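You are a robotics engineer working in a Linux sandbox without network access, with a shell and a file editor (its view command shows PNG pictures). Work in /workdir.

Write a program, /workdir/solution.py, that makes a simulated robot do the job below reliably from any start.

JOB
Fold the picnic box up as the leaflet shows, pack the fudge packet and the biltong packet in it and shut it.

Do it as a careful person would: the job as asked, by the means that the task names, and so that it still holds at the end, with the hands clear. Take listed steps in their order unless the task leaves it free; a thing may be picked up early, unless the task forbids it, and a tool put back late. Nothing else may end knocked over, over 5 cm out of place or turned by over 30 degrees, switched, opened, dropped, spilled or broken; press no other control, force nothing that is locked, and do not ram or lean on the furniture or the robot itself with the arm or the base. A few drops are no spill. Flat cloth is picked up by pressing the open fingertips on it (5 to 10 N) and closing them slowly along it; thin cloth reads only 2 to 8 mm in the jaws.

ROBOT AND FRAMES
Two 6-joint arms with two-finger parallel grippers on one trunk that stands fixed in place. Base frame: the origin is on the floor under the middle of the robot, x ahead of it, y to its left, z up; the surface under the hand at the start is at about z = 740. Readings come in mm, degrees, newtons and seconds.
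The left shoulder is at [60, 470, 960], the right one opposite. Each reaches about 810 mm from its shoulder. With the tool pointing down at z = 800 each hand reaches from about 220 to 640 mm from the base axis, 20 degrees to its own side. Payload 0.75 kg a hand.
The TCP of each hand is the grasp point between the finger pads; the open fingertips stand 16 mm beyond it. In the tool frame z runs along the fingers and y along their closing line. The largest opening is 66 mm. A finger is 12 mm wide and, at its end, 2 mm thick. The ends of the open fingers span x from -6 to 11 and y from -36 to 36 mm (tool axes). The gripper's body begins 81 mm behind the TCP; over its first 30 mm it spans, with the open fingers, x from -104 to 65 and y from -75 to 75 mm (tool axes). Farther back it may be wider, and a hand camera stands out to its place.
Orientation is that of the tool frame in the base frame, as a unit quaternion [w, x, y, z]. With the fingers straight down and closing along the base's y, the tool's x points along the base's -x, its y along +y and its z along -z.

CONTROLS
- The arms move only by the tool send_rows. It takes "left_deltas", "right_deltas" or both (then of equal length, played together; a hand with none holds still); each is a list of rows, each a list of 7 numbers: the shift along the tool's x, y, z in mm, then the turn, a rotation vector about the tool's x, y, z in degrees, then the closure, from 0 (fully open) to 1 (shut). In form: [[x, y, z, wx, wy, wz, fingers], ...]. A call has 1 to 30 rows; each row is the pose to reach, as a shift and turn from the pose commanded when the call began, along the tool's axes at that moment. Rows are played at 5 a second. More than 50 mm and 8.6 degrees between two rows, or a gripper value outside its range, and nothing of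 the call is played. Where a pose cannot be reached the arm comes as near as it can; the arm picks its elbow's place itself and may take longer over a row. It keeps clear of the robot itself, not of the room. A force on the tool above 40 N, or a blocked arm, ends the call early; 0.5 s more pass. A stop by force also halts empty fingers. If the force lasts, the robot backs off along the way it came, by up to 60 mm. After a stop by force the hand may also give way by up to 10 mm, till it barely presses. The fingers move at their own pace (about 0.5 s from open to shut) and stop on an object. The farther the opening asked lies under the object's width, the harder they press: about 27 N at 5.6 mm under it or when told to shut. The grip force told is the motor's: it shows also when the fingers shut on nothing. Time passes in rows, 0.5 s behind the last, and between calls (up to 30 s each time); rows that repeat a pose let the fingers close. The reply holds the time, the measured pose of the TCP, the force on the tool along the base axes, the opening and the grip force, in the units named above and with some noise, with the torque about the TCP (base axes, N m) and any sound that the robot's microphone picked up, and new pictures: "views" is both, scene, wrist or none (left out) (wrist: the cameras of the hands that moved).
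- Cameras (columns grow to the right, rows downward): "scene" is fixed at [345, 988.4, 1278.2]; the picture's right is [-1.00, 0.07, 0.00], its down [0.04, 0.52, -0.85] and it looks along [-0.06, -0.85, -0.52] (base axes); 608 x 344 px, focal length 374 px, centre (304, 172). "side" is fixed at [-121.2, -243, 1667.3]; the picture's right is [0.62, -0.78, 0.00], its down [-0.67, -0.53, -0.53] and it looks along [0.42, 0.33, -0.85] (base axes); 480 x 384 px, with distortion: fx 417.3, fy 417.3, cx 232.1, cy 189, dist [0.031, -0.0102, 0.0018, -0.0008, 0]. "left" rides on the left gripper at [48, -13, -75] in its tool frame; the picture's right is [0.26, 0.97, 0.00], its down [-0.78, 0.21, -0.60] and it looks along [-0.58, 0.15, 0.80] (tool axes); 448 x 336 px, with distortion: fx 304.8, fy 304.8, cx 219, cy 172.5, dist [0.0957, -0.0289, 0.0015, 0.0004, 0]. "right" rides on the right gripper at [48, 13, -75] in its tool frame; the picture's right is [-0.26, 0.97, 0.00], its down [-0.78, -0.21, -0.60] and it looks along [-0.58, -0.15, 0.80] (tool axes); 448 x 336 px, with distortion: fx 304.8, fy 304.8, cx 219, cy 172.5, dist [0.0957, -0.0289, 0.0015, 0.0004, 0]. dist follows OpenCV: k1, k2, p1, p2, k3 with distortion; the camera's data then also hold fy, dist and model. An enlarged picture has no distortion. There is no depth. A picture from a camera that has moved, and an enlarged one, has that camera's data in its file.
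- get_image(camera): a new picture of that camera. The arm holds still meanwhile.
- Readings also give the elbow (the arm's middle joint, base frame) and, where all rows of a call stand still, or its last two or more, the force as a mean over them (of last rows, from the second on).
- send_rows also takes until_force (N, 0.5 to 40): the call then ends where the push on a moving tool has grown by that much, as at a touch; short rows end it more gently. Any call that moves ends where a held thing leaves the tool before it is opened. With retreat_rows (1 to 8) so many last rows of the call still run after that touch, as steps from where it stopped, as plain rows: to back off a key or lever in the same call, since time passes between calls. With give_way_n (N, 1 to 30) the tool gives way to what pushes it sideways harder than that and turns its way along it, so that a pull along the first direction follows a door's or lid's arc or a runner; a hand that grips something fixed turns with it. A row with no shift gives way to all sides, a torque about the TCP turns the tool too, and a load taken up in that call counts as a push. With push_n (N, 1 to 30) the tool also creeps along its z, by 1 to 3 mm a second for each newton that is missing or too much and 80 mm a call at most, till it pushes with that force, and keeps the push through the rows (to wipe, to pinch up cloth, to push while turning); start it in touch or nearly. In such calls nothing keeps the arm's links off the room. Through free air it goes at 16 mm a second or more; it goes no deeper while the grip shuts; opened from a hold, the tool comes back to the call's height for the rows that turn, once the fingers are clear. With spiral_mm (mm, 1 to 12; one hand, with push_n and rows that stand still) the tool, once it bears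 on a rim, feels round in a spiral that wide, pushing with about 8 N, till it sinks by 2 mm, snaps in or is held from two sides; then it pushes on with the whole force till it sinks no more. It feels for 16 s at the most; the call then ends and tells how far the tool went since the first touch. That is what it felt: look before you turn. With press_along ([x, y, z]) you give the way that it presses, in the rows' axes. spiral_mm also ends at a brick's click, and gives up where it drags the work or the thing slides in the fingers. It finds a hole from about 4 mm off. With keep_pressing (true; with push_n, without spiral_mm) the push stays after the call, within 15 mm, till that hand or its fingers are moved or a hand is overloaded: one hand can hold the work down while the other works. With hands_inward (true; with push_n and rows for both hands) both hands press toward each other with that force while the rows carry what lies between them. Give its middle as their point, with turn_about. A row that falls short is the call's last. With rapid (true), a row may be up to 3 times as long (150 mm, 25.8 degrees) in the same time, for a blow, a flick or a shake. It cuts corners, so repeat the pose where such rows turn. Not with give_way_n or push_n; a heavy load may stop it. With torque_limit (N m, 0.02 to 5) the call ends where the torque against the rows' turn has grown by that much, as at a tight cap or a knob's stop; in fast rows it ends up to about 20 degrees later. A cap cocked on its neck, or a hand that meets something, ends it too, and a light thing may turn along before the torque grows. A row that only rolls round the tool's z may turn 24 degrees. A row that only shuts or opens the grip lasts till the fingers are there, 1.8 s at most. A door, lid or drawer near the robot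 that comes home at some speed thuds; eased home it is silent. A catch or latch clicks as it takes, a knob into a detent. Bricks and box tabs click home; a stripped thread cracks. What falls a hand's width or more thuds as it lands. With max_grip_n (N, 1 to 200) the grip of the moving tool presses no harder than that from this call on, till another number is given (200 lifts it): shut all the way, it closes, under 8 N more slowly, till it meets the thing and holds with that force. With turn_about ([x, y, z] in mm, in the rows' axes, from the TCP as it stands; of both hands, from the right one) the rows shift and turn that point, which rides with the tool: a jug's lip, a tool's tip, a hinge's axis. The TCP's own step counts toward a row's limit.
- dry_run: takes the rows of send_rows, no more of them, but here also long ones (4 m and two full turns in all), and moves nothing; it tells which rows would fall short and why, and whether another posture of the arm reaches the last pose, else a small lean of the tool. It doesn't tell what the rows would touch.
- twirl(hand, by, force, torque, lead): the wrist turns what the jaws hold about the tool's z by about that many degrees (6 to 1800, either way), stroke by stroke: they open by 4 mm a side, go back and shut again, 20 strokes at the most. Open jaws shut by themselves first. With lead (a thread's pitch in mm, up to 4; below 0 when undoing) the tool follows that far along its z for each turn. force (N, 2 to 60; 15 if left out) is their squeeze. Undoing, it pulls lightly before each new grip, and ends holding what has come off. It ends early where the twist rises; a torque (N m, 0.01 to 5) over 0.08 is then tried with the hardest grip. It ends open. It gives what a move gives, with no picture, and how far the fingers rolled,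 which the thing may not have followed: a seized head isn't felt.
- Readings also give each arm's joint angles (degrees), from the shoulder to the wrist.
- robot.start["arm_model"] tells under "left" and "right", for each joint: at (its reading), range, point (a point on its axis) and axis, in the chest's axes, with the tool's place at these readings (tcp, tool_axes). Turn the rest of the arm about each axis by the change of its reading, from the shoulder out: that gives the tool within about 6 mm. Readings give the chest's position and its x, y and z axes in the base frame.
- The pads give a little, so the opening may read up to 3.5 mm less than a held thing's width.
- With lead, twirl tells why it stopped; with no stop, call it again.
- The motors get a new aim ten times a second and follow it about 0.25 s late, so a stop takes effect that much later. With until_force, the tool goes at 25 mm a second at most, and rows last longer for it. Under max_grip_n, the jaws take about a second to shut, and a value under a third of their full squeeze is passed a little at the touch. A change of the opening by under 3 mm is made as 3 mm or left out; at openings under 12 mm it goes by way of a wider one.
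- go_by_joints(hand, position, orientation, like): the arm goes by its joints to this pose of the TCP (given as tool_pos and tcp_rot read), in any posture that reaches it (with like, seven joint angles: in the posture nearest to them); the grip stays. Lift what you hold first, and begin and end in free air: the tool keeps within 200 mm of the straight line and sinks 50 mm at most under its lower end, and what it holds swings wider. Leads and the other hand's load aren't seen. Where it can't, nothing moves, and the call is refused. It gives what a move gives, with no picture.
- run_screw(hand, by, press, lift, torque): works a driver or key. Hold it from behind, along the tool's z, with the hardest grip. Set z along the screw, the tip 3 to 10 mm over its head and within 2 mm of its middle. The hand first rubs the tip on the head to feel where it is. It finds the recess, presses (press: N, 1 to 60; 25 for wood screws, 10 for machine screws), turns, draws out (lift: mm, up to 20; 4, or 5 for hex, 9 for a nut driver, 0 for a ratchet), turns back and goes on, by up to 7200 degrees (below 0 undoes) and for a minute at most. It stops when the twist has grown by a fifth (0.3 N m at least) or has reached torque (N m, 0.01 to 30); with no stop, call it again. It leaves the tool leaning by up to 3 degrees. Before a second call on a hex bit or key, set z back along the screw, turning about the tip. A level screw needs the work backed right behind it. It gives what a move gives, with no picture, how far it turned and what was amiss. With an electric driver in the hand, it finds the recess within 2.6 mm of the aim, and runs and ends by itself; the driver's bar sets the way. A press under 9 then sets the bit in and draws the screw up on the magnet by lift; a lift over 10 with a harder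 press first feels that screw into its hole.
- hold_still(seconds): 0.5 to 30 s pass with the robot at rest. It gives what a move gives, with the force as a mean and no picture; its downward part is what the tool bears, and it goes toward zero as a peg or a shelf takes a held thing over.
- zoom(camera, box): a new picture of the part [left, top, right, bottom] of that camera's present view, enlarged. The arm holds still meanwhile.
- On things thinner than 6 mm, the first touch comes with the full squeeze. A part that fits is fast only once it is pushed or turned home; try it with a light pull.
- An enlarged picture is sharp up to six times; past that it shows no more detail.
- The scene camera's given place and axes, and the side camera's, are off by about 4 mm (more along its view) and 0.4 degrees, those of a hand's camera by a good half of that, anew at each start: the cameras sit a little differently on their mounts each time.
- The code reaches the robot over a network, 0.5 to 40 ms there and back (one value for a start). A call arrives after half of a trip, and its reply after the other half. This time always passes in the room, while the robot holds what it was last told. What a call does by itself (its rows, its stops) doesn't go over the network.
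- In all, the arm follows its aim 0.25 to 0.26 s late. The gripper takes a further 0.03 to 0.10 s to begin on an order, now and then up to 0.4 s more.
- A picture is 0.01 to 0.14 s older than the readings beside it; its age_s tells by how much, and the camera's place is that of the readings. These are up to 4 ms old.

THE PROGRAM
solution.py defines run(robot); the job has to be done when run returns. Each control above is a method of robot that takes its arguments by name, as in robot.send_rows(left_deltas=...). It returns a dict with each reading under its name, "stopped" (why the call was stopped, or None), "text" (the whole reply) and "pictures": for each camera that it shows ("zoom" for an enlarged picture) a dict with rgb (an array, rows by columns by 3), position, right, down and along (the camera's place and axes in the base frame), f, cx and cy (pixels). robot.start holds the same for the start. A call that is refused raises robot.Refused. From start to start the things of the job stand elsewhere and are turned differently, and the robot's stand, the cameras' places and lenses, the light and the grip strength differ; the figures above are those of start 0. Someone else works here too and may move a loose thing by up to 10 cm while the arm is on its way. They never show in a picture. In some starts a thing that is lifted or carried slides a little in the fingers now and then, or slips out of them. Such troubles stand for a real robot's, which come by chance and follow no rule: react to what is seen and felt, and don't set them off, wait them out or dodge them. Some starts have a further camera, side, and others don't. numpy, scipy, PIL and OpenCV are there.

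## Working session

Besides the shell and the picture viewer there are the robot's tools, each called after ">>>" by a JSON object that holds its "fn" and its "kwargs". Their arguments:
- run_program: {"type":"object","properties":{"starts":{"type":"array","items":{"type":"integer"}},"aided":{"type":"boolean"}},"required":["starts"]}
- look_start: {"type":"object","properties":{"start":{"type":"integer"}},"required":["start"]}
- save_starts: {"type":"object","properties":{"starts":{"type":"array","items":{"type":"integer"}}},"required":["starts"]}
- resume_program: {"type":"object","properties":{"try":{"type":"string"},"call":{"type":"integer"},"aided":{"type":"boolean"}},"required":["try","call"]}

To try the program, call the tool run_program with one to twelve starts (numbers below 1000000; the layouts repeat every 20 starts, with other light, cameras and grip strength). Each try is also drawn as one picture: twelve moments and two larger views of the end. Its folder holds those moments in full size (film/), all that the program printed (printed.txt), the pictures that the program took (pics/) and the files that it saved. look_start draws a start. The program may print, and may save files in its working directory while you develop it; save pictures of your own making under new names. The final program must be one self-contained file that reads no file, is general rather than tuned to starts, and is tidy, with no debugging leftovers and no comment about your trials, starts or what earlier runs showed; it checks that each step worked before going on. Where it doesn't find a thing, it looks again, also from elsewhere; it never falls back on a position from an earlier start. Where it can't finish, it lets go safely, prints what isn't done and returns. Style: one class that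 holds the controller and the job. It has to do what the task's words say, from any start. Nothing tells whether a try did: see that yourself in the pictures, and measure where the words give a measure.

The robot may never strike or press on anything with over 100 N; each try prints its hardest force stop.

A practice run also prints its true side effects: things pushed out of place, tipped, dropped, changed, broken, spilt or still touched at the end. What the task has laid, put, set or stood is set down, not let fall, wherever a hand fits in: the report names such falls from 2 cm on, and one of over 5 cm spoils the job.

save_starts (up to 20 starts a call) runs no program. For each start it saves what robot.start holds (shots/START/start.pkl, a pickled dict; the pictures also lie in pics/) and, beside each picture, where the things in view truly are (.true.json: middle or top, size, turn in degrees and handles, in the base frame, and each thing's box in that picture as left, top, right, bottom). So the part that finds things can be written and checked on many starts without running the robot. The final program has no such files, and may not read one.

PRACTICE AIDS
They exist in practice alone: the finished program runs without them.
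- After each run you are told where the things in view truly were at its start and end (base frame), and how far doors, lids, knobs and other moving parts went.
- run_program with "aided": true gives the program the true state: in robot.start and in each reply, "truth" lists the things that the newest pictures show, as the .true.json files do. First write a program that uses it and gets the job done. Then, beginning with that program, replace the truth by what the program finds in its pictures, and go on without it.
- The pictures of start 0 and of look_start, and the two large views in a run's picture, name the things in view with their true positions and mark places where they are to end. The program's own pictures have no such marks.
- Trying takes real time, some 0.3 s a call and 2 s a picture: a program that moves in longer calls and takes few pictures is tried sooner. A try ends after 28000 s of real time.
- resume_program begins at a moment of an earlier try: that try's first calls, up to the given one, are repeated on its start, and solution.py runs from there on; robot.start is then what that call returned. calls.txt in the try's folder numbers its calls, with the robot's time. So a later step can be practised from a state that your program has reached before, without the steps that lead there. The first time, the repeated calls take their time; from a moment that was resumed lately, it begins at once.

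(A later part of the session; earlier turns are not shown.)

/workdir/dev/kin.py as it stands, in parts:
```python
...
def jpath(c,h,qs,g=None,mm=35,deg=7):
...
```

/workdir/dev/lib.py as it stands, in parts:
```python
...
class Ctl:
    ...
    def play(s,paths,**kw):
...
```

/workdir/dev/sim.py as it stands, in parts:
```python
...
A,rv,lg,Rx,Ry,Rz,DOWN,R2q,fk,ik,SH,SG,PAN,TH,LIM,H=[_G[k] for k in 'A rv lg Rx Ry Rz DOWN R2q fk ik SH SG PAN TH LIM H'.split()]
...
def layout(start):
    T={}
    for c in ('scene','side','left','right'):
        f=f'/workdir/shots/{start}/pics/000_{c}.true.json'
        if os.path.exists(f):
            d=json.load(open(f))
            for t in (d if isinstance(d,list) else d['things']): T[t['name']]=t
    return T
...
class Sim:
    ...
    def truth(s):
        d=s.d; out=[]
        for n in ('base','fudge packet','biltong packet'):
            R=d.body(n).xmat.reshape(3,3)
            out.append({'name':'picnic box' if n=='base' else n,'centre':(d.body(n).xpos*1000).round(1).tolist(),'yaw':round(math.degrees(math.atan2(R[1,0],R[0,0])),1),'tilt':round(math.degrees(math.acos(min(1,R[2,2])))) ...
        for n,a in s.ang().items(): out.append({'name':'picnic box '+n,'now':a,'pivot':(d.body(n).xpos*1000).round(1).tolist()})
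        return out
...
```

```bash
cd /workdir; cat dev/e4.py dev/cal.py dev/tail.py; python3 dev/lay.py; cat dev/lay.py; ls runs; du -sh runs shots
```

```text
def main(c,robot):
    b=c.truth['picnic box']; B=A(*b['centre']); B[2]=740
    q={'left':ik('left',A(340,200,840),Rx(-25)@DOWN),'right':ik('right',A(340,0,840),Rx(35)@DOWN)}
    c.play({h:jpath(c,h,[q[h]]) for h in H})
    st=A(1,-1,1,1,1,1)
    for d in list(np.arange(.25,2.1,.25))+list(np.arange(1.75,-2.1,-.25))+[0,2,4,0,-3,0]:
        c.play({h:jpath(c,h,[q[h]+d*st]) for h in H}); c.log[-1]['tag']='hys'
    for k in range(4):
        c.note(robot.hold_still(seconds=2)); c.log[-1].update(tag='hys',cmd=dict(c.cmd))
    rng=np.random.default_rng(1)
    c.play({'right':jpath(c,'right',[ik('right',A(330,-300,1000),DOWN)])})
    for h,sg in (('left',1),('right',-1)):
        if h=='right': c.play({'left':jpath(c,'left',[ik('left',A(330,400,1000),DOWN)])})
        for yaw in (-90,0,90):
          k=0
          while k<7:
            p=A(rng.uniform(280,380),B[1]+rng.uniform(-100,200) if h=='left' else B[1]+rng.uniform(-170,0),rng.uniform(860,960))
            R=Rx(-sg*rng.uniform(0,40))@Ry(rng.uniform(0,30))@Rz(yaw+rng.uniform(-20,20))@DOWN
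            qq=ik(h,p,R)
            if qq is None or (np.abs(qq[[3,5]])>160).any() or qq[4]<15 or qq[2]<25 or qq[1]>65: continue
            cp=p+R@A(48,0,-75); al=R@A(-.58,-.15*-sg,.8); hit=cp+al*(740-cp[2])/al[2]-B
            if abs(hit[0])>110 or not -190<hit[1]<300: continue
            k+=1
            P=jpath(c,h,[qq],g=0); c.play({h:P+[P[-1]]*2},views='wrist')
    c.save()
for f in ('lib','kin','vis'): exec(open(f'dev/{f}.py').read())
from scipy.optimize import least_squares
import sys
np.set_printoptions(precision=2)
SIG=np.r_[1,1,1,3,3,3, 10,10,10, 2.5,2.5,2.5, .25,.25,.25]
for run in sys.argv[1:]:
    L=pickle.load(open(f'runs/{run}/log.pkl','rb'))
    tr={t['name']:t for t in L[0]['truth']}; B=A(*tr['picnic box']['centre']); B[2]=740
    d=A(*tr['picnic box lid']['centre'])-A(*tr['picnic box wall top']['centre']); Q=Rz(np.degrees(np.arctan2(-d[0],d[1])))
    for h in H:
        obs=[]
        for r in L[1:]:
            if h not in r.get('pictures',{}): continue
            cam=r['pictures'][h]
            Rw,tw=camRt(cam); R0,t0=Q.T@Rw,Q.T@(tw-B)
            R,t,n,rms,M=fit_flat(cam,R0,t0)
            if n<25: continue
            p,Rt=A(*r[h+'_tool_pos']),q2R(r[h+'_tcp_rot']); q=ik(h,p,Rt)
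            obs.append((cam,q,Rt.T@Rw,Rt.T@(tw-p),M))
        def res(z,sel):
            out=[]
            for cam,q,Rm,tm,(P,n,tgt) in sel:
                p,R=fk(h,q+z[:6]); p=p+z[6:9]
                Rc=Q.T@R@Rm@rv(z[12:15]); tc=Q.T@(p+R@(tm+z[9:12])-B)
                out.append(((project(cam,(P-tc)@Rc)-tgt)*n).sum(1)*.4)
            return np.concatenate(out+[z/SIG])
        z=least_squares(res,np.zeros(15),args=(obs,),loss='soft_l1').x
        print(run,h,z.round(2).tolist(),np.sqrt(np.mean(res(z,obs)[:-15]**2))/.4, 'mount sd',np.std([o[3] for o in obs],0))
        p0=A(*L[0][h+'_tool_pos']); q=ik(h,p0,q2R(L[0][h+'_tcp_rot'])); print('   err at start pose',fk(h,q+z[:6])[0]+z[6:9]-p0)
        for k in range(3):
            z2=least_squares(res,np.zeros(15),args=(obs[k::3],),loss='soft_l1').x
            print('   subset',[ (fk(h,q+z2[:6])[0]+z2[6:9]-fk(h,q+z[:6])[0]-z[6:9]) for q in (ik(h,A(340,50,760),Rx(-30 if h=='left' else 30)@Rz(a)@DOWN) for a in (0,90))])
def run(robot):
    import traceback, contextlib
    c=Ctl(robot)
    with open('out.txt','w') as f, contextlib.redirect_stdout(f):
        try: main(c,robot)
        except Exception: traceback.print_exc(file=f)
        finally: c.save()
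0 [320.0, 197.0] -6.0  fudg [229.0, -144.0] -96.0 bilt [352.0, -195.0] 99.0 ['scene', 'right', 'left', 'side'] [('soap mould leaflet', [576.0, -126.0])] [455.2, 333.7, 1013.4] [338.1, -99.1, 973.6]
1 [281.0, 186.0] 19.0  fudg [292.0, -224.0] 102.0 bilt [397.0, -139.0] -61.0 ['scene', 'right', 'left', 'side'] [('soap mould leaflet', [576.0, -126.0])] [328.1, 131.5, 1040.2] [334.6, -112.5, 1039.6]
2 [382.0, 243.0] 18.0  fudg [344.0, -33.0] -106.0 bilt [508.0, -43.0] -108.0 ['scene', 'right', 'left', 'side'] [] [429.5, 310.2, 1046.0] [350.1, -34.3, 1005.6]
3 [364.0, 154.0] 9.0  fudg [314.0, -134.0] -92.0 bilt [428.0, -137.0] -129.0 ['scene', 'right', 'left', 'side'] [] [424.8, 290.7, 983.1] [340.6, -88.5, 1010.2]
4 [372.0, 127.0] -5.0  fudg [306.0, -151.0] -95.0 bilt [425.0, -211.0] 67.0 ['scene', 'right', 'left', 'side'] [] [389.6, 148.9, 942.8] [318.0, -153.8, 1027.5]
5 [385.0, 211.0] -1.0  fudg [255.0, -66.0] -107.0 bilt [418.0, -70.0] 179.0 ['scene', 'right', 'left', 'side'] [] [386.8, 373.9, 1019.1] [349.4, -40.2, 1017.7]
6 [373.0, 155.0] -4.0  fudg [315.0, -164.0] -99.0 bilt [429.0, -187.0] 46.0 ['scene', 'right', 'left', 'side'] [] [412.1, 252.7, 971.4] [336.7, -104.7, 1024.4]
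7 [311.0, 183.0] 21.0  fudg [271.0, -107.0] 130.0 bilt [422.0, -116.0] -23.0 ['scene', 'right', 'left', 'side'] [('soap mould leaflet', [626.0, -76.0])] [453.2, 347.1, 996.6] [340.0, -92.9, 992.5]
8 [259.0, 76.0] 12.0  fudg [234.0, -258.0] -68.0 bilt [379.0, -287.0] -66.0 ['scene', 'right', 'left', 'side'] [] [342.3, 87.2, 966.9] [351.5, -297.7, 1039.2]
9 [361.0, 187.0] 13.0  fudg [318.0, -131.0] -92.0 bilt [416.0, -178.0] -120.0 ['scene', 'right', 'left', 'side'] [] [404.7, 203.9, 969.3] [269.3, -103.4, 1057.3]
10 [367.0, 135.0] -14.0  fudg [364.0, -205.0] -103.0 bilt [491.0, -265.0] -20.0 ['scene', 'right', 'left', 'side'] [] [334.1, 115.0, 997.6] [325.9, -135.3, 986.0]
11 [354.0, 186.0] 4.0  fudg [262.0, -77.0] -112.0 bilt [377.0, -180.0] 68.0 ['scene', 'right', 'left', 'side'] [] [397.4, 259.2, 989.9] [274.1, -90.9, 1068.5]
12 [375.0, 124.0] 8.0  fudg [304.0, -193.0] -94.0 bilt [424.0, -258.0] 177.0 ['scene', 'right', 'left', 'side'] [('soap mould leaflet', [676.0, -126.0])] [342.6, 81.9, 967.8] [418.5, -258.4, 1018.0]
13 [371.0, 88.0] -17.0  fudg [321.0, -250.0] -107.0 bilt [411.0, -328.0] 89.0 ['scene', 'right', 'left', 'side'] [] [338.1, 103.8, 1042.6] [361.5, -210.0, 1034.4]
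14 [333.0, 95.0] 23.0  fudg [293.0, -279.0] -90.0 bilt [406.0, -270.0] 81.0 ['scene', 'right', 'left', 'side'] [('soap mould leaflet', [626.0, -226.0])] [337.0, 104.8, 990.6] [388.3, -291.8, 1011.7]
15 [336.0, 21.0] 0.0  fudg [317.0, -226.0] -157.0 bilt [338.0, -355.0] -135.0 ['scene', 'right', 'left', 'side'] [('soap mould leaflet', [626.0, -226.0])] [349.3, 49.7, 1016.6] [384.4, -308.3, 1006.4]
16 [378.0, 150.0] 30.0  fudg [401.0, -290.0] 172.0 bilt [443.0, -144.0] -18.0 ['scene', 'right', 'left', 'side'] [] [331.7, 121.3, 1002.6] [334.2, -112.6, 1014.0]
17 [400.0, 122.0] 0.0  fudg [361.0, -174.0] 73.0 bilt [479.0, -295.0] 145.0 ['scene', 'right', 'left', 'side'] [('soap mould leaflet', [726.0, -176.0])] [345.1, 71.7, 1021.1] [451.3, -295.1, 998.0]
18 [363.0, 75.0] 3.0  fudg [327.0, -161.0] 175.0 bilt [460.0, -203.0] 93.0 ['scene', 'right', 'left', 'side'] [('soap mould leaflet', [626.0, -126.0])] [334.8, 112.3, 1020.8] [368.9, -195.4, 1012.3]
19 [365.0, 109.0] 34.0  fudg [371.0, -221.0] 112.0 bilt [483.0, -143.0] -59.0 ['scene', 'right', 'left', 'side'] [] [320.1, 150.7, 1013.5] [316.2, -157.9, 1070.9]
import sys; sys.path.insert(0,'dev')
from sim import layout
import numpy as np,cv2,pickle
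for f in ('lib','kin','vis'): exec(open(f'dev/{f}.py').read())
tiles=[]
for k in range(20):
    T=layout(k); st=pickle.load(open(f'shots/{k}/start.pkl','rb')); P=st['pictures']
    # top view from the fixed cameras
    xs,ys=np.meshgrid(np.arange(720,80,-2.5),np.arange(720,-480,-2.5),indexing='ij'); G=np.stack([xs,ys,740+0*xs],-1)
    cam=P['scene']; R,t=camRt(cam); uv=project(cam,(G-t)@R).astype('f'); img=cv2.remap(cam['rgb'],uv[...,0],uv[...,1],cv2.INTER_LINEAR)
    px=lambda p:(int((720-p[1])/2.5),int((720-p[0])/2.5))
    s=''
    for n,sz in (('fudge packet',(110,45)),('biltong packet',(120,50))):
        if n in T:
            t=T[n]; C=[A(*t['centre'])+Rz(t['yaw'])@A(a*sz[0]/2,b*sz[1]/2,0) for a,b in ((1,1),(1,-1),(-1,-1),(-1,1))]
            cv2.polylines(img,[np.array([px(c) for c in C])],True,(0,0,255),1); s+=f" {n[:4]} {t['centre'][:2]} {t['yaw']}"
    cv2.line(img,px((720,-140)),px((80,-140)),(255,255,255),1); cv2.putText(img,str(k),(3,14),0,.5,(255,255,0),1)
    print(k,T['picnic box']['centre'][:2],T['picnic box']['yaw'],s,[n for n in P],[(n,t['centre'][:2]) for n,t in T.items() if 'picnic' not in n and 'packet' not in n], st['left_tool_pos'],st['right_tool_pos'])
    tiles.append(img[:,:,::-1])
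cv2.imwrite('dev/m.png',np.vstack([np.hstack(tiles[i:i+4]) for i in range(0,20,4)]))
002_start5
003_start6
004_start18
005_start12
005_start18
005_start4
006_start12
006_start18
007_start12
007_start18
008_start18
009_start12
010_start12
011_start12
012_start12
013_start12
014_start12
015_start12
016_start12
017_start12
018_start12
019_start12
020_start12
021_start12
022_start12
023_start12
024_start12
025_start18
026_start12
027_start12
028_start12
029_start12
030_start12
031_start12
032_start12
033_start12
034_start12
035_start12
036_start12
037_start12
038_start12
039_start12
040_start12
041_start12
042_start12
043_start12
044_start12
045_start12
046_start12
047_start12
048_start12
820M	runs
61M	shots
```

```bash
cd /workdir; python3 dev/mont.py dev/m.png 2 1.3 start0/pics/000_scene.png start0/pics/000_side.png start0/pics/000_left.png start0/pics/000_right.png; cat dev/mont.py; ls runs/006_start12 runs/006_start12/pics | head -30; cat runs/048_start12/calls.txt | tail -3; cat shots/12/pics/000_scene.true.json | head -c 3000
```

```text
import sys
from PIL import Image, ImageDraw
def mont(files,out,cols=2,scale=1.0,label=True):
    ims=[Image.open(f).convert('RGB') for f in files]
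    ims=[i.resize((int(i.width*scale),int(i.height*scale)),Image.LANCZOS) for i in ims]
    w=max(i.width for i in ims); h=max(i.height for i in ims)
    rows=(len(ims)+cols-1)//cols
    W=Image.new('RGB',(cols*(w+4),rows*(h+4)))
    d=ImageDraw.Draw(W)
    for k,i in enumerate(ims):
        x,y=(k%cols)*(w+4),(k//cols)*(h+4)
        W.paste(i,(x,y))
        if label: d.text((x+3,y+2),files[k].split('/')[-1][:-4],fill=(255,255,0),stroke_width=1,stroke_fill=(0,0,0))
    W.save(out)
if __name__=='__main__':
    mont(sys.argv[4:],sys.argv[1],int(sys.argv[2]),float(sys.argv[3]))
runs/006_start12:
calls.txt
film
film.png
pics
printed.txt
solution.py

runs/006_start12/pics:
000_left.json
000_left.png
000_right.json
000_right.png
000_scene.json
000_scene.png
000_side.json
000_side.png
417 595.1 s zoom
418 615.7 s hold_still
419 615.7 s zoom
{"time_s": 0.0, "things": [{"name": "picnic box", "centre": [375.0, 124.0, 741.0], "size": [173.0, 183.0, 3.0], "yaw": 8.0, "tilt": 0, "foot_top_z": [740.0, 743.0], "box": [286, 167, 374, 211]}, {"name": "fudge packet", "centre": [304.0, -193.0, 751.0], "size": [110.0, 45.0, 22.0], "yaw": -94.0, "tilt": 0, "foot_top_z": [740.0, 762.0], "box": [377, 132, 403, 153]}, {"name": "picnic box inside", "top": [375.0, 126.0, 743.0], "size": [146.0, 146.0], "yaw": 8.0}, {"name": "biltong packet", "centre": [424.0, -258.0, 751.0], "size": [120.0, 50.0, 22.0], "yaw": 177.0, "tilt": 0, "foot_top_z": [740.0, 762.0], "box": [337, 122, 378, 138]}, {"name": "picnic box left side", "centre": [263.0, 109.0, 741.0], "moves": "turns", "axis": [-0.14, 0.99, 0.0], "pivot": [290.0, 113.0, 741.0], "now": 0.0, "shut_open": [90.0, 0.0], "box": [365, 175, 395, 214]}, {"name": "picnic box front wall", "centre": [391.0, 7.0, 741.0], "moves": "turns", "axis": [-0.99, -0.14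, 0.0], "pivot": [388.0, 34.0, 741.0], "now": -0.0, "shut_open": [90.0, 0.0], "box": [307, 159, 376, 174]}, {"name": "picnic box left front ear", "centre": [279.0, -7.0, 741.0], "handles": [[293.0, -28.0, 741.0]], "moves": "turns", "axis": [-0.99, -0.14, 0.0], "pivot": [275.0, 22.0, 741.0], "now": -0.0, "shut_open": [90.0, 0.0], "box": [375, 165, 395, 177]}, {"name": "picnic box wall top", "centre": [395.0, -22.0, 741.0], "moves": "turns", "axis": [-0.99, -0.14, 0.0], "pivot": [395.0, -19.0, 741.0], "now": -0.0, "shut_open": [90.0, 0.0], "box": [313, 158, 375, 165]}, {"name": "picnic box inner wall", "centre": [399.0, -52.0, 741.0], "handles": [[402.0, -69.0, 741.0]], "moves": "turns", "axis": [-0.99, -0.14, 0.0], "pivot": [396.0, -26.0, 741.0], "now": -0.0, "shut_open": [90.0, 0.0], "box": [314, 151, 376, 164]}, {"name": "picnic box right side", "centre": [487.0, 140.0, 741.0], "moves": "turns", "axis": [0.14, -0.99, 0.0], "pivot": [461.0, 136.0, 741.0], "now": 0.0, "shut_open": [90.0, 0.0], "box": [264, 166, 306, 201]}, {"name": "picnic box back wall", "centre": [359.0, 242.0, 741.0], "moves": "turns", "axis": [0.99, 0.14, 0.0], "pivot": [363.0, 215.0, 741.0], "now": -0.0, "shut_open": [90.0, 0.0], "box": [279, 201, 364, 225]}, {"name": "picnic box right front ear", "centre": [503.0, 23.0, 741.0], "handles": [[502.0, 0.0, 741.0]], "moves": "turns", "axis": [-0.99, -0.14, 0.0], "pivot": [500.0, 53.0, 741.0], "now": -0.0, "shut_open": [90.0, 0.0], "box": [288, 157, 310, 168]}, {"name": "picnic box left back ear", "centre": [247.0, 225.0, 741.0], "handles": [[255.0, 249.0, 741.0]], "moves": "turns", "axis": [0.99, 0.14, 0.0], "pivot": [251.0, 196.0, 741.0], "now": 0.0, "shut_open": [90.0, 0.0], "box": [363, 210, 389, 229]}, {"name": "picnic box right back ear", "centre":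 [471.0, 256.0, 741.0], "handles": [[464.0, 278.0, 741.0]], "moves": "turns", "axis": [0.99, 0.14, 0.0], "pivot": [476.0, 227.0, 741.0], "now": 0.0, "shut_open": [90.0, 0.0], "box": [259, 198, 285, 215]}, {"name": "picnic box lid", "centre": [3
```

View /workdir/dev/m.png

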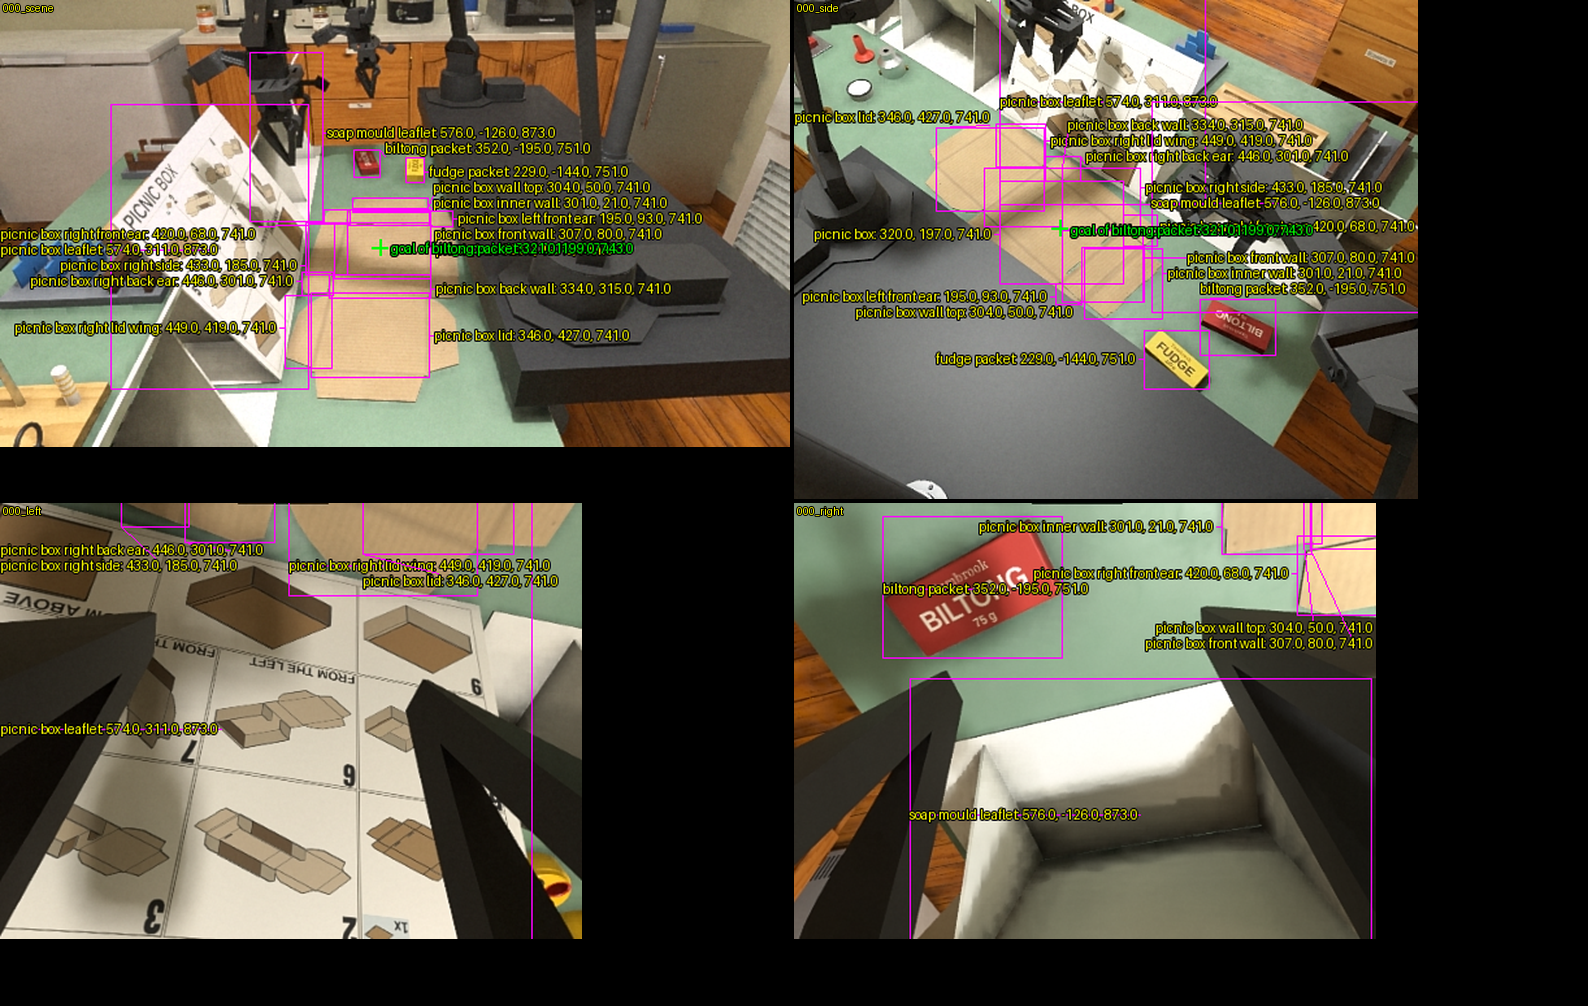

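```bash
cd /workdir; grep -l "limit" dev/e*.py; for d in runs/02[5-9]* runs/03*; do if grep -q "x.limit\|s.limit(\|dry_run" $d/solution.py 2>/dev/null && grep -q -i "limit\|short" $d/out.txt 2>/dev/null; then echo $d; grep -i "limit\|short" $d/out.txt | head -20 | cut -c1-220; fi; done; cat dev/e13.py | head -40; cat runs/048_start12/printed.txt | head -20
```

```text
dev/e20.py
runs/028_start12
0 0 757 {'stopped': None, 'left hand would fall short': "row 15, 16, 17, 18, 19, 20, 21, 22, 23, 24, 25, 26, 27, 28, 29, 30 (row 15: the arm would meet the robot's body; short by 5.0 mm and 0.0 degrees; no clear posture 
0 0.25 757 {'stopped': None, 'left hand would fall short': "row 15, 16, 17, 18, 19, 20, 21, 22, 23, 24, 25, 26, 27, 28, 29, 30 (row 15: the arm would meet the robot's body; short by 5.0 mm and 0.0 degrees; no clear postu
0 1 757 {'stopped': None, 'left hand would fall short': "row 15, 16, 17, 18, 19, 20, 21, 22, 23, 24, 25, 26, 27, 28, 29, 30 (row 15: the arm would meet the robot's body; short by 5.0 mm and 0.0 degrees; no clear posture 
10 0.25 757 {'stopped': None, 'left hand would fall short': "row 9, 10, 11, 12, 13, 14, 15, 16, 17, 18, 19, 20, 21, 22, 23, 24, 25, 26, 27, 28, 29, 30 (row 9: the arm would meet the robot's body; short by 4.0 mm and 0.0 
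0 1 790 {'stopped': None, 'left hand would fall short': "row 16, 17, 18, 19, 20, 21, 22, 23, 24, 25, 26, 27, 28, 29, 30 (row 16: the arm would meet the robot's body; short by 7.0 mm and 0.0 degrees; no clear posture reac
0 1 820 {'stopped': None, 'left hand would fall short': "row 18, 19, 20, 21, 22, 23, 24, 25, 26, 27, 28, 29, 30 (row 18: the arm would meet the robot's body; short by 4.0 mm and 0.0 degrees; no clear posture reaches the 
arms right hand would fall short: row 21, 22, 23 (row 21: the arm would meet the other arm; short by 13.0 mm and 0.0 degrees; no clear posture reaches the last pose from here; it does with the tool turned by [15.0, 0.0, 
runs/039_start12
STOPPED stopped in row 6 (left hand): the force on the tool passed its limit at 42 N (the readings
RuntimeError: stopped in row 6 (left hand): the force on the tool passed its limit at 42 N (the readings are from after the stop); the commanded pose is now the measured one
def main(c,robot):
    st=18 if abs(c.truth['picnic box']['centre'][1]-75)<9 else 12
    T=Two(c,CALS[st]); L,R=T.L,T.R; S=Scene(c,T); W=S.W; Q=S.Q
    t=TIP(); RR=Q@Rx(35)@DOWN; o=TIP(33); RL=Q@Ry(4)@Rz(-90)@DOWN
    T.run(L.joint(W(146,62,40),RL,0,o),R.joint(W(0,-55,50),RR,1,t))
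    T.run(L.line([(W(146,62,6),)],o,10),R.line([(W(0,-55,3),)],t,8)); T.run(R=R.line([(None,None,None,(0,0,-25))],t))
    T.run(L.line([(W(146,62,0),),(None,None,None,(0,0,-4))],o,3)); S.tips(L,'touch')
    T.run(L.line([(W(139.7,62,0),),(None,None,None,Q@A(-8,0,-3))],o,3,dF=3)); S.tips(L,'edge')
    lk=lambda g,at=(90,20,30):(S.tips(L,g),S.look(g,at=at,w=260))
    def arc(a,r,H,V=0,hp=(86.5,62),n=(1,0)):
        b=math.radians(a); n=A(*n,0); return (W(*hp,1.4)+Q@(n*(r*math.cos(b)+1.4*math.sin(b))+A(0,0,r*math.sin(b)-1.4*math.cos(b))),None,None,Q@(-H*n+A(0,0,V)))
    T.run(L.line([arc(a,53.2,8) for a in (3,6,10,15,20)],o)); lk(20)
    T.run(L.line([arc(a,53.2,7) for a in (28,36,45)],o)); lk(45)
    T.run(L.line([arc(a,r,5) for a,r in ((55,50),(65,46),(75,42),(90,40),(105,40),(120,40))]+[arc(132,40,4,-4)],o)); lk(132)
    T.run(L.line([(W(75,62,40),None,None,Z3),(W(135,62,40),)],o,12)); lk('released')
    T.run(L.line([(W(135,62,110),)],o),R.line([(W(0,-55,3),None,None,Z3),(W(0,-55,30),)],t,10)); S.upd(); W=S.W; Q=S.Q
    # flap
    i=TIP(-30); RO=lambda f:Q@Rx(f)@DOWN; hp=(0,318.1); n=(0,1); at=(0,290,20)
    T.run(L.joint(W(0,307,60),RO(-2.4),.09,i),R.line([(W(0,40,30),Q@Rx(40)@DOWN)],t))
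    T.run(L.line([(W(0,307,6),)],i,10),R.line([(W(0,40,3),)],t,8)); T.run(L.line([(W(0,307,2.8),),(None,None,None,(0,0,-20))],i,3),R=R.line([(None,None,None,(0,0,-25))],t))
    S.tips(L,'press'); T.run(L.stay(1)*8,max_grip_n=9); S.tips(L,'shut'); i=TIP(-c.r['left_finger_gap']/2)
    for f in (10,20,35):
        T.run(L.line([(W(0,309,2.8),RO(f))],i,deg=2.5)); lk(f,at)
    o=TIP(33); T.run(L.line([(W(0,309,5),None,0,Z3)],i),max_grip_n=200); lk('open',at); a0=c.truth['lid flap']['now']
    T.run(L.line([(W(0,366,40),RO(-2)),(W(0,366,6),)],o,12))
    f=lambda a,r,H,V=0:arc(a,r,H,V,hp,n)
    T.run(L.line([(W(0,360,6),None,None,Q@A(0,-7,0))],o,3)); lk('edge',at)
    T.run(L.line([f(a,r,7,-1) for a,r in ((20,43),(30,42),(42,40),(55,38),(65,36),(75,33),(90,32),(105,32),(120,32))]+[f(135,32,5,-5)],o)); lk(135,at)
    T.run(L.line([f(150,32,3,-8),f(165,32,2,-10),f(177,32,0,-12)],o)); lk(177,at)
    T.run(L.line([(None,None,None,(0,0,-20))],o)); lk('hard',at)
    T.run(L.line([f(170,32,0,0),f(140,32,0),f(110,32,0),f(80,32,0),(W(0,355,30),)],o,12)); lk('released',at)
    # reverse: open it again by stages with the inner finger
    i=TIP(-33)
    T.run(L.line([(W(0,355,70),),(W(0,365,70),),(W(0,365,30),)],o,20))
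    for a in (60,30,10):
        T.run(L.line([f(b,30,-3) for b in range(110,a-1,-10)],i,10)); lk(f'rev {a}',at)
        T.run(L.line([f(b,30,0) for b in range(a+10,131,20)],i,12)); lk('released',at)
```

```bash
cd /workdir; cat > dev/e40.py <<'E'
CAMAX={'left':A(-.58,.15,.8),'right':A(-.58,-.15,.8)}; CAMP={'left':A(48,-13,-75),'right':A(48,13,-75)}
def views(B,Q):
    V=[((A(320,330,1020),Ry(30)@DOWN),(A(320,-230,1020),Ry(30)@DOWN),0),
       ((A(330,220,1020),Rx(-30)@Rz(90)@DOWN),(A(330,-130,1020),Rx(30)@Rz(-90)@DOWN),1),
       ((A(330,130,1020),Ry(25)@Rx(-10)@DOWN),(A(330,-230,1020),Rx(10)@DOWN),1),
       ((A(330,420,1000),Rx(10)@Rz(-90)@DOWN),(A(330,-40,1020),Ry(25)@Rx(20)@DOWN),1)]
    def aim(h,u,v,d,R):
        return (B+Q@A(u,v,0)-R@(CAMAX[h]*d+CAMP[h]),R)
    for l,r in (((0,250,270,Rx(-10)@Rz(90)@DOWN),(0,-130,270,Rx(10)@Rz(-90)@DOWN)),
                ((0,250,270,Rx(-30)@Ry(15)@DOWN),(0,-130,270,Rx(35)@Ry(15)@DOWN)),
                ((0,170,270,Rx(-5)@Rz(-90)@DOWN),(0,-100,270,Rx(10)@Rz(90)@DOWN))):
        V.append((aim('left',*l),aim('right',*r),1))
    return V
def main(c,robot):
    import time
    b=c.truth['picnic box']; B=A(*b['centre']); B[2]=740
    print(time.time())
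    for l,r,g in views(B,Rz(b['yaw'])):
        P={}
        for h,(p,R) in zip(H,(l,r)):
            p=A(np.clip(p[0],290,380),p[1],p[2]); q=ik(h,p,R)
            if q is None or (q<LIM[:,0]+2).any() or (q>LIM[:,1]-2).any(): print('skip',h,p,q); continue
            P[h]=jpath(c,h,[q],g=g); print(h,p,q)
        n=max(map(len,P.values()))
        if P: c.play({h:p+[p[-1]]*(n+1-len(p)) for h,p in P.items()},views='wrist')
    print(time.time(),c.r['time'])
E
cat > /tmp/t.py <<'E'
import sys; sys.path.insert(0,'/workdir/dev')
from sim import *
for f in ('lib','kin','vis','e40'): exec(open(f'/workdir/dev/{f}.py').read())
for k in (0,2,15):
    b=layout(k)['picnic box']; B=A(*b['centre']); B[2]=740
    for l,r,g in views(B,Rz(b['yaw'])): print(k,l[0],ik('left',*l),r[0],ik('right',*r))
E
python3 /tmp/t.py
```

```text
0 [ 320.  330. 1020.] [-21.3   6.2  95.1 -10.9 106.7 -21.8] [ 320. -230. 1020.] [ 33.7  15.   82.9  16.9 107.1  35.1]
0 [ 330.  220. 1020.] [ -29.1   -8.   111.9  -29.2   63.6 -108.7] [ 330. -130. 1020.] [ 41.6   1.6 100.9  25.8  59.2 121.9]
0 [ 330.  130. 1020.] [-40.8  21.9  71.5 -24.1  98.6 -44.2] [ 330. -230. 1020.] [ 37.2  -3.3 102.1   8.2  75.2  35.6]
0 [ 330.  420. 1000.] [-17.4 -13.  116.3   9.7  79.9  70.6] [ 330.  -40. 1020.] [46.  30.2 59.5 31.6 91.9 51.1]
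0 [373.6 363.2 897.7] [-12.9   1.9 121.  -11.9  55.4 -96.3] [333.9 150.2 897.7] None
0 [277.7 504.  896. ] [ 25.8   2.1 128.3 -19.2  78.2  38.7] [238.   -4.  890.4] [ 57.1  22.9 100.3  47.   45.2  21.6]
0 [310.3 486.5 871. ] [  7.7  -6.7 137.2  -6.4  50.4 101.9] [282.  -33.9 860. ] [ 61.   27.9  89.9   6.   53.5 -32.2]
2 [ 320.  330. 1020.] [-21.3   6.2  95.1 -10.9 106.7 -21.8] [ 320. -230. 1020.] [ 33.7  15.   82.9  16.9 107.1  35.1]
2 [ 330.  220. 1020.] [ -29.1   -8.   111.9  -29.2   63.6 -108.7] [ 330. -130. 1020.] [ 41.6   1.6 100.9  25.8  59.2 121.9]
2 [ 330.  130. 1020.] [-40.8  21.9  71.5 -24.1  98.6 -44.2] [ 330. -230. 1020.] [ 37.2  -3.3 102.1   8.2  75.2  35.6]
2 [ 330.  420. 1000.] [-17.4 -13.  116.3   9.7  79.9  70.6] [ 330.  -40. 1020.] [46.  30.2 59.5 31.6 91.9 51.1]
2 [332.2 398.3 897.7] [ -7.7  -6.1 130.7 -12.2  54.7 -90.8] [449.7 201.8 897.7] None
2 [236.3 539.1 896. ] [ 36.   -0.8 131.9 -14.   79.7  46.4] [353.8  47.6 890.4] [49.7 42.8 64.8 39.4 61.2 28.8]
2 [302.  525.2 871. ] [ 16.7  -6.7 137.2  -6.2  51.1 110.6] [385.4  16.5 860. ] [ 54.2  47.9  53.6   6.2  70.5 -37.4]
15 [ 320.  330. 1020.] [-21.3   6.2  95.1 -10.9 106.7 -21.8] [ 320. -230. 1020.] [ 33.7  15.   82.9  16.9 107.1  35.1]
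15 [ 330.  220. 1020.] [ -29.1   -8.   111.9  -29.2   63.6 -108.7] [ 330. -130. 1020.] [ 41.6   1.6 100.9  25.8  59.2 121.9]
15 [ 330.  130. 1020.] [-40.8  21.9  71.5 -24.1  98.6 -44.2] [ 330. -230. 1020.] [ 37.2  -3.3 102.1   8.2  75.2  35.6]
15 [ 330.  420. 1000.] [-17.4 -13.  116.3   9.7  79.9  70.6] [ 330.  -40. 1020.] [46.  30.2 59.5 31.6 91.9 51.1]
15 [363.5 188.5 897.7] [ -39.1   13.3  105.2   -9.4   55.5 -124.2] [363.5 -26.5 897.7] [ 53.4  34.5  70.6   6.5  66.9 141.3]
15 [267.6 329.3 896. ] [ -9.6  -3.9 135.7 -35.1  64.7  14.4] [ 267.6 -180.7  890.4] [ 34.5   6.5 126.   49.5  52.5  -3.3]
15 [308.5 311.5 871. ] [-29.6  -1.1 130.6  -5.8  48.2  64.2] [ 308.5 -210.4  860. ] [ 42.1   8.5 121.   10.6  44.2 -55.1]
```

```bash
cd /workdir; sed -i 's/(0,-130,270,Rx(10)@Rz(-90)@DOWN)/(0,-170,270,Rx(32)@Rz(-90)@DOWN)/' dev/e40.py; dev/mk dev/e40.py; cat dev/e20.py; grep -o "^[0-9 .-]*{\|short by [0-9.]* mm" runs/028_start12/out.txt | head -20; cat runs/02[89]_start12/out.txt | cut -c1-150 | head -40
```

```text
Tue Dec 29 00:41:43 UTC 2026
def main(c,robot):
    x=X(c,CALS[12]); L,R=x.L,x.R
    if not globals().get('LOCAL'):
        x.S.upd()
        for tag,a,Rr,g,pt,z in (('L side-face',L,Rz(180)@DOWN,1,A(8,0,16),740),('L side-face cam to robot',L,DOWN,1,A(-2.5,0,16),740),('L open',L,upright(A(-1,0,0),1),0,TIP(33),740),('L ear',L,Ry(15)@Rx(-20)@upright(A(-1,0,0),1),1,TIP(),766),('L ear0',L,Rx(-20)@upright(A(-1,0,0),1),0,TIP(),766)):
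            print(tag,x.limit(a,Rr,g,pt,150,z))
    else: x.aside(L)
    x.side2(-1); x.ears()
0 0 757 {
short by 5.0 mm
short by 5.0 mm
0 0.25 757 {
short by 5.0 mm
short by 5.0 mm
0 1 757 {
short by 5.0 mm
short by 5.0 mm
10 0.25 757 {
short by 4.0 mm
short by 4.0 mm
0 1 790 {
short by 7.0 mm
short by 7.0 mm
0 1 820 {
short by 4.0 mm
short by 4.0 mm
short by 13.0 mm
0 0 757 {'stopped': None, 'left hand would fall short': "row 15, 16, 17, 18, 19, 20, 21, 22, 23, 24, 25, 26, 27, 28, 29, 30 (row 15: the arm would mee
0 0.25 757 {'stopped': None, 'left hand would fall short': "row 15, 16, 17, 18, 19, 20, 21, 22, 23, 24, 25, 26, 27, 28, 29, 30 (row 15: the arm would 
0 1 757 {'stopped': None, 'left hand would fall short': "row 15, 16, 17, 18, 19, 20, 21, 22, 23, 24, 25, 26, 27, 28, 29, 30 (row 15: the arm would mee
10 0.25 757 {'stopped': None, 'left hand would fall short': "row 9, 10, 11, 12, 13, 14, 15, 16, 17, 18, 19, 20, 21, 22, 23, 24, 25, 26, 27, 28, 29, 30
0 1 790 {'stopped': None, 'left hand would fall short': "row 16, 17, 18, 19, 20, 21, 22, 23, 24, 25, 26, 27, 28, 29, 30 (row 16: the arm would meet th
0 1 820 {'stopped': None, 'left hand would fall short': "row 18, 19, 20, 21, 22, 23, 24, 25, 26, 27, 28, 29, 30 (row 18: the arm would meet the robot'
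arms every row is in reach
arms right hand would fall short: row 21, 22, 23 (row 21: the arm would meet the other arm; short by 13.0 mm and 0.0 degrees; no clear posture reaches
   drag 0 28.43634831423983 [array([359. , 242.7, 744. ]), array([391.1,   0.5, 742.4])]
   drag 1 3.3736494792747087 [array([365.5, 223. , 744. ]), array([375.8, -26.6, 742.6])]
[11] dragged t=14.5  [373.0, 104.0, 742.0] 4.0 0
   right side try 0 from 0.0 to 24: off -0.9 gf 4.4
[25] lift t=35.0  [371.0, 105.0, 741.0] 5.0 0
   right side try 1 from 0.3 to 24: off 0.1 gf 4.4
[30] lift t=41.8 rs:2 [370.0, 106.0, 741.0] 6.0 0
   right side try 2 from 1.5 to 24: off -0.5 gf 4.5
[35] lift t=48.9 rs:2 [368.0, 107.0, 741.0] 6.0 0
   right side try 3 from 2.0 to 24: off -0.2 gf 4.7
[40] lift t=56.2 rs:3 [367.0, 108.0, 741.0] 7.0 0
   right side try 4 from 3.0 to 24: off -0.1 gf 4.9
[45] lift t=63.6 rs:4 [366.0, 109.0, 741.0] 8.0 0
   right side try 5 from 4.0 to 60: off -0.6 gf 3.1
[51] over 133 0 t=73.5 rs:136 rfe:-2 rbe:-2 [365.0, 110.0, 741.0] 8.0 0
    left +y [41.8 37.4 35.8] -y [55.7 36.3 34.9] F [ 2.8 -1.3  8.1] T [-0.8 -5.9 -5. ] gap 13.9 gf 0.8 dq [ 0.6  0.2 -0.2 -0.2  0.   0.2]
[53] rest t=75.2 rs:68 rfe:-1 rbe:-1 [365.0, 110.0, 741.0] 8.0 0
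[57] over 133 4 t=82.0 rs:137 rfe:-6 rbe:-6 [365.0, 110.0, 741.0] 8.0 0
    left +y [42.1 41.9 32.9] -y [56.3 40.8 31.9] F [ 4.  -0.6  5.5] T [ 2.  -7.4 -2. ] gap 14.3 gf 1.4 dq [ 0.3 -0.3  0.1 -0.4 -0.5  0.6]
[59] rest t=83.8 rs:79 rfe:-1 rbe:-1 [365.0, 110.0, 741.0] 8.0 0
[63] over 133 12 t=98.5 rs:140 rfe:-12 rbe:-12 [365.0, 109.0, 741.0] 8.0 0
    left +y [40.  41.9 31.7] -y [54.7 40.8 30.6] F [3.6 0.3 5.9] T [-1.8 -5.8 -1. ] gap 14.7 gf 1.4 dq [ 0.5 -0.2 -0.3 -0.1  0.1  0.5]
[65] rest t=100.3 rs:84 [365.0, 109.0, 741.0] 8.0 0
[69] over 150 4 t=107.7 rs:155 rfe:-60 rbe:-60 [365.0, 110.0, 741.0] 8.0 0
    left +y [32.2 39.6 22.8] -y [47.3 38.4 21.8] F [ 8.2 -4.   8.2] T [  2.4 -18.5   1. ] gap 15.2 gf 3.4 dq [ 0.5 -0.2 -0.1 -0.3  0.2  0.6]
[71] rest t=109.5 rs:90 rfe:-27 rbe:-27 [365.0, 110.0, 741.0] 8.0 0
Traceback (most recent call last):
  File "solution.py", line 466, in run
    try: main(c,robot)
         ~~~~^^^^^^^^^
  File "solution.py", line 461, in main
    x.side(1,((133,0),(133,4),(133,12),(150,4))); x.side(-1,((150,0),(150,8))); x.ears()
```

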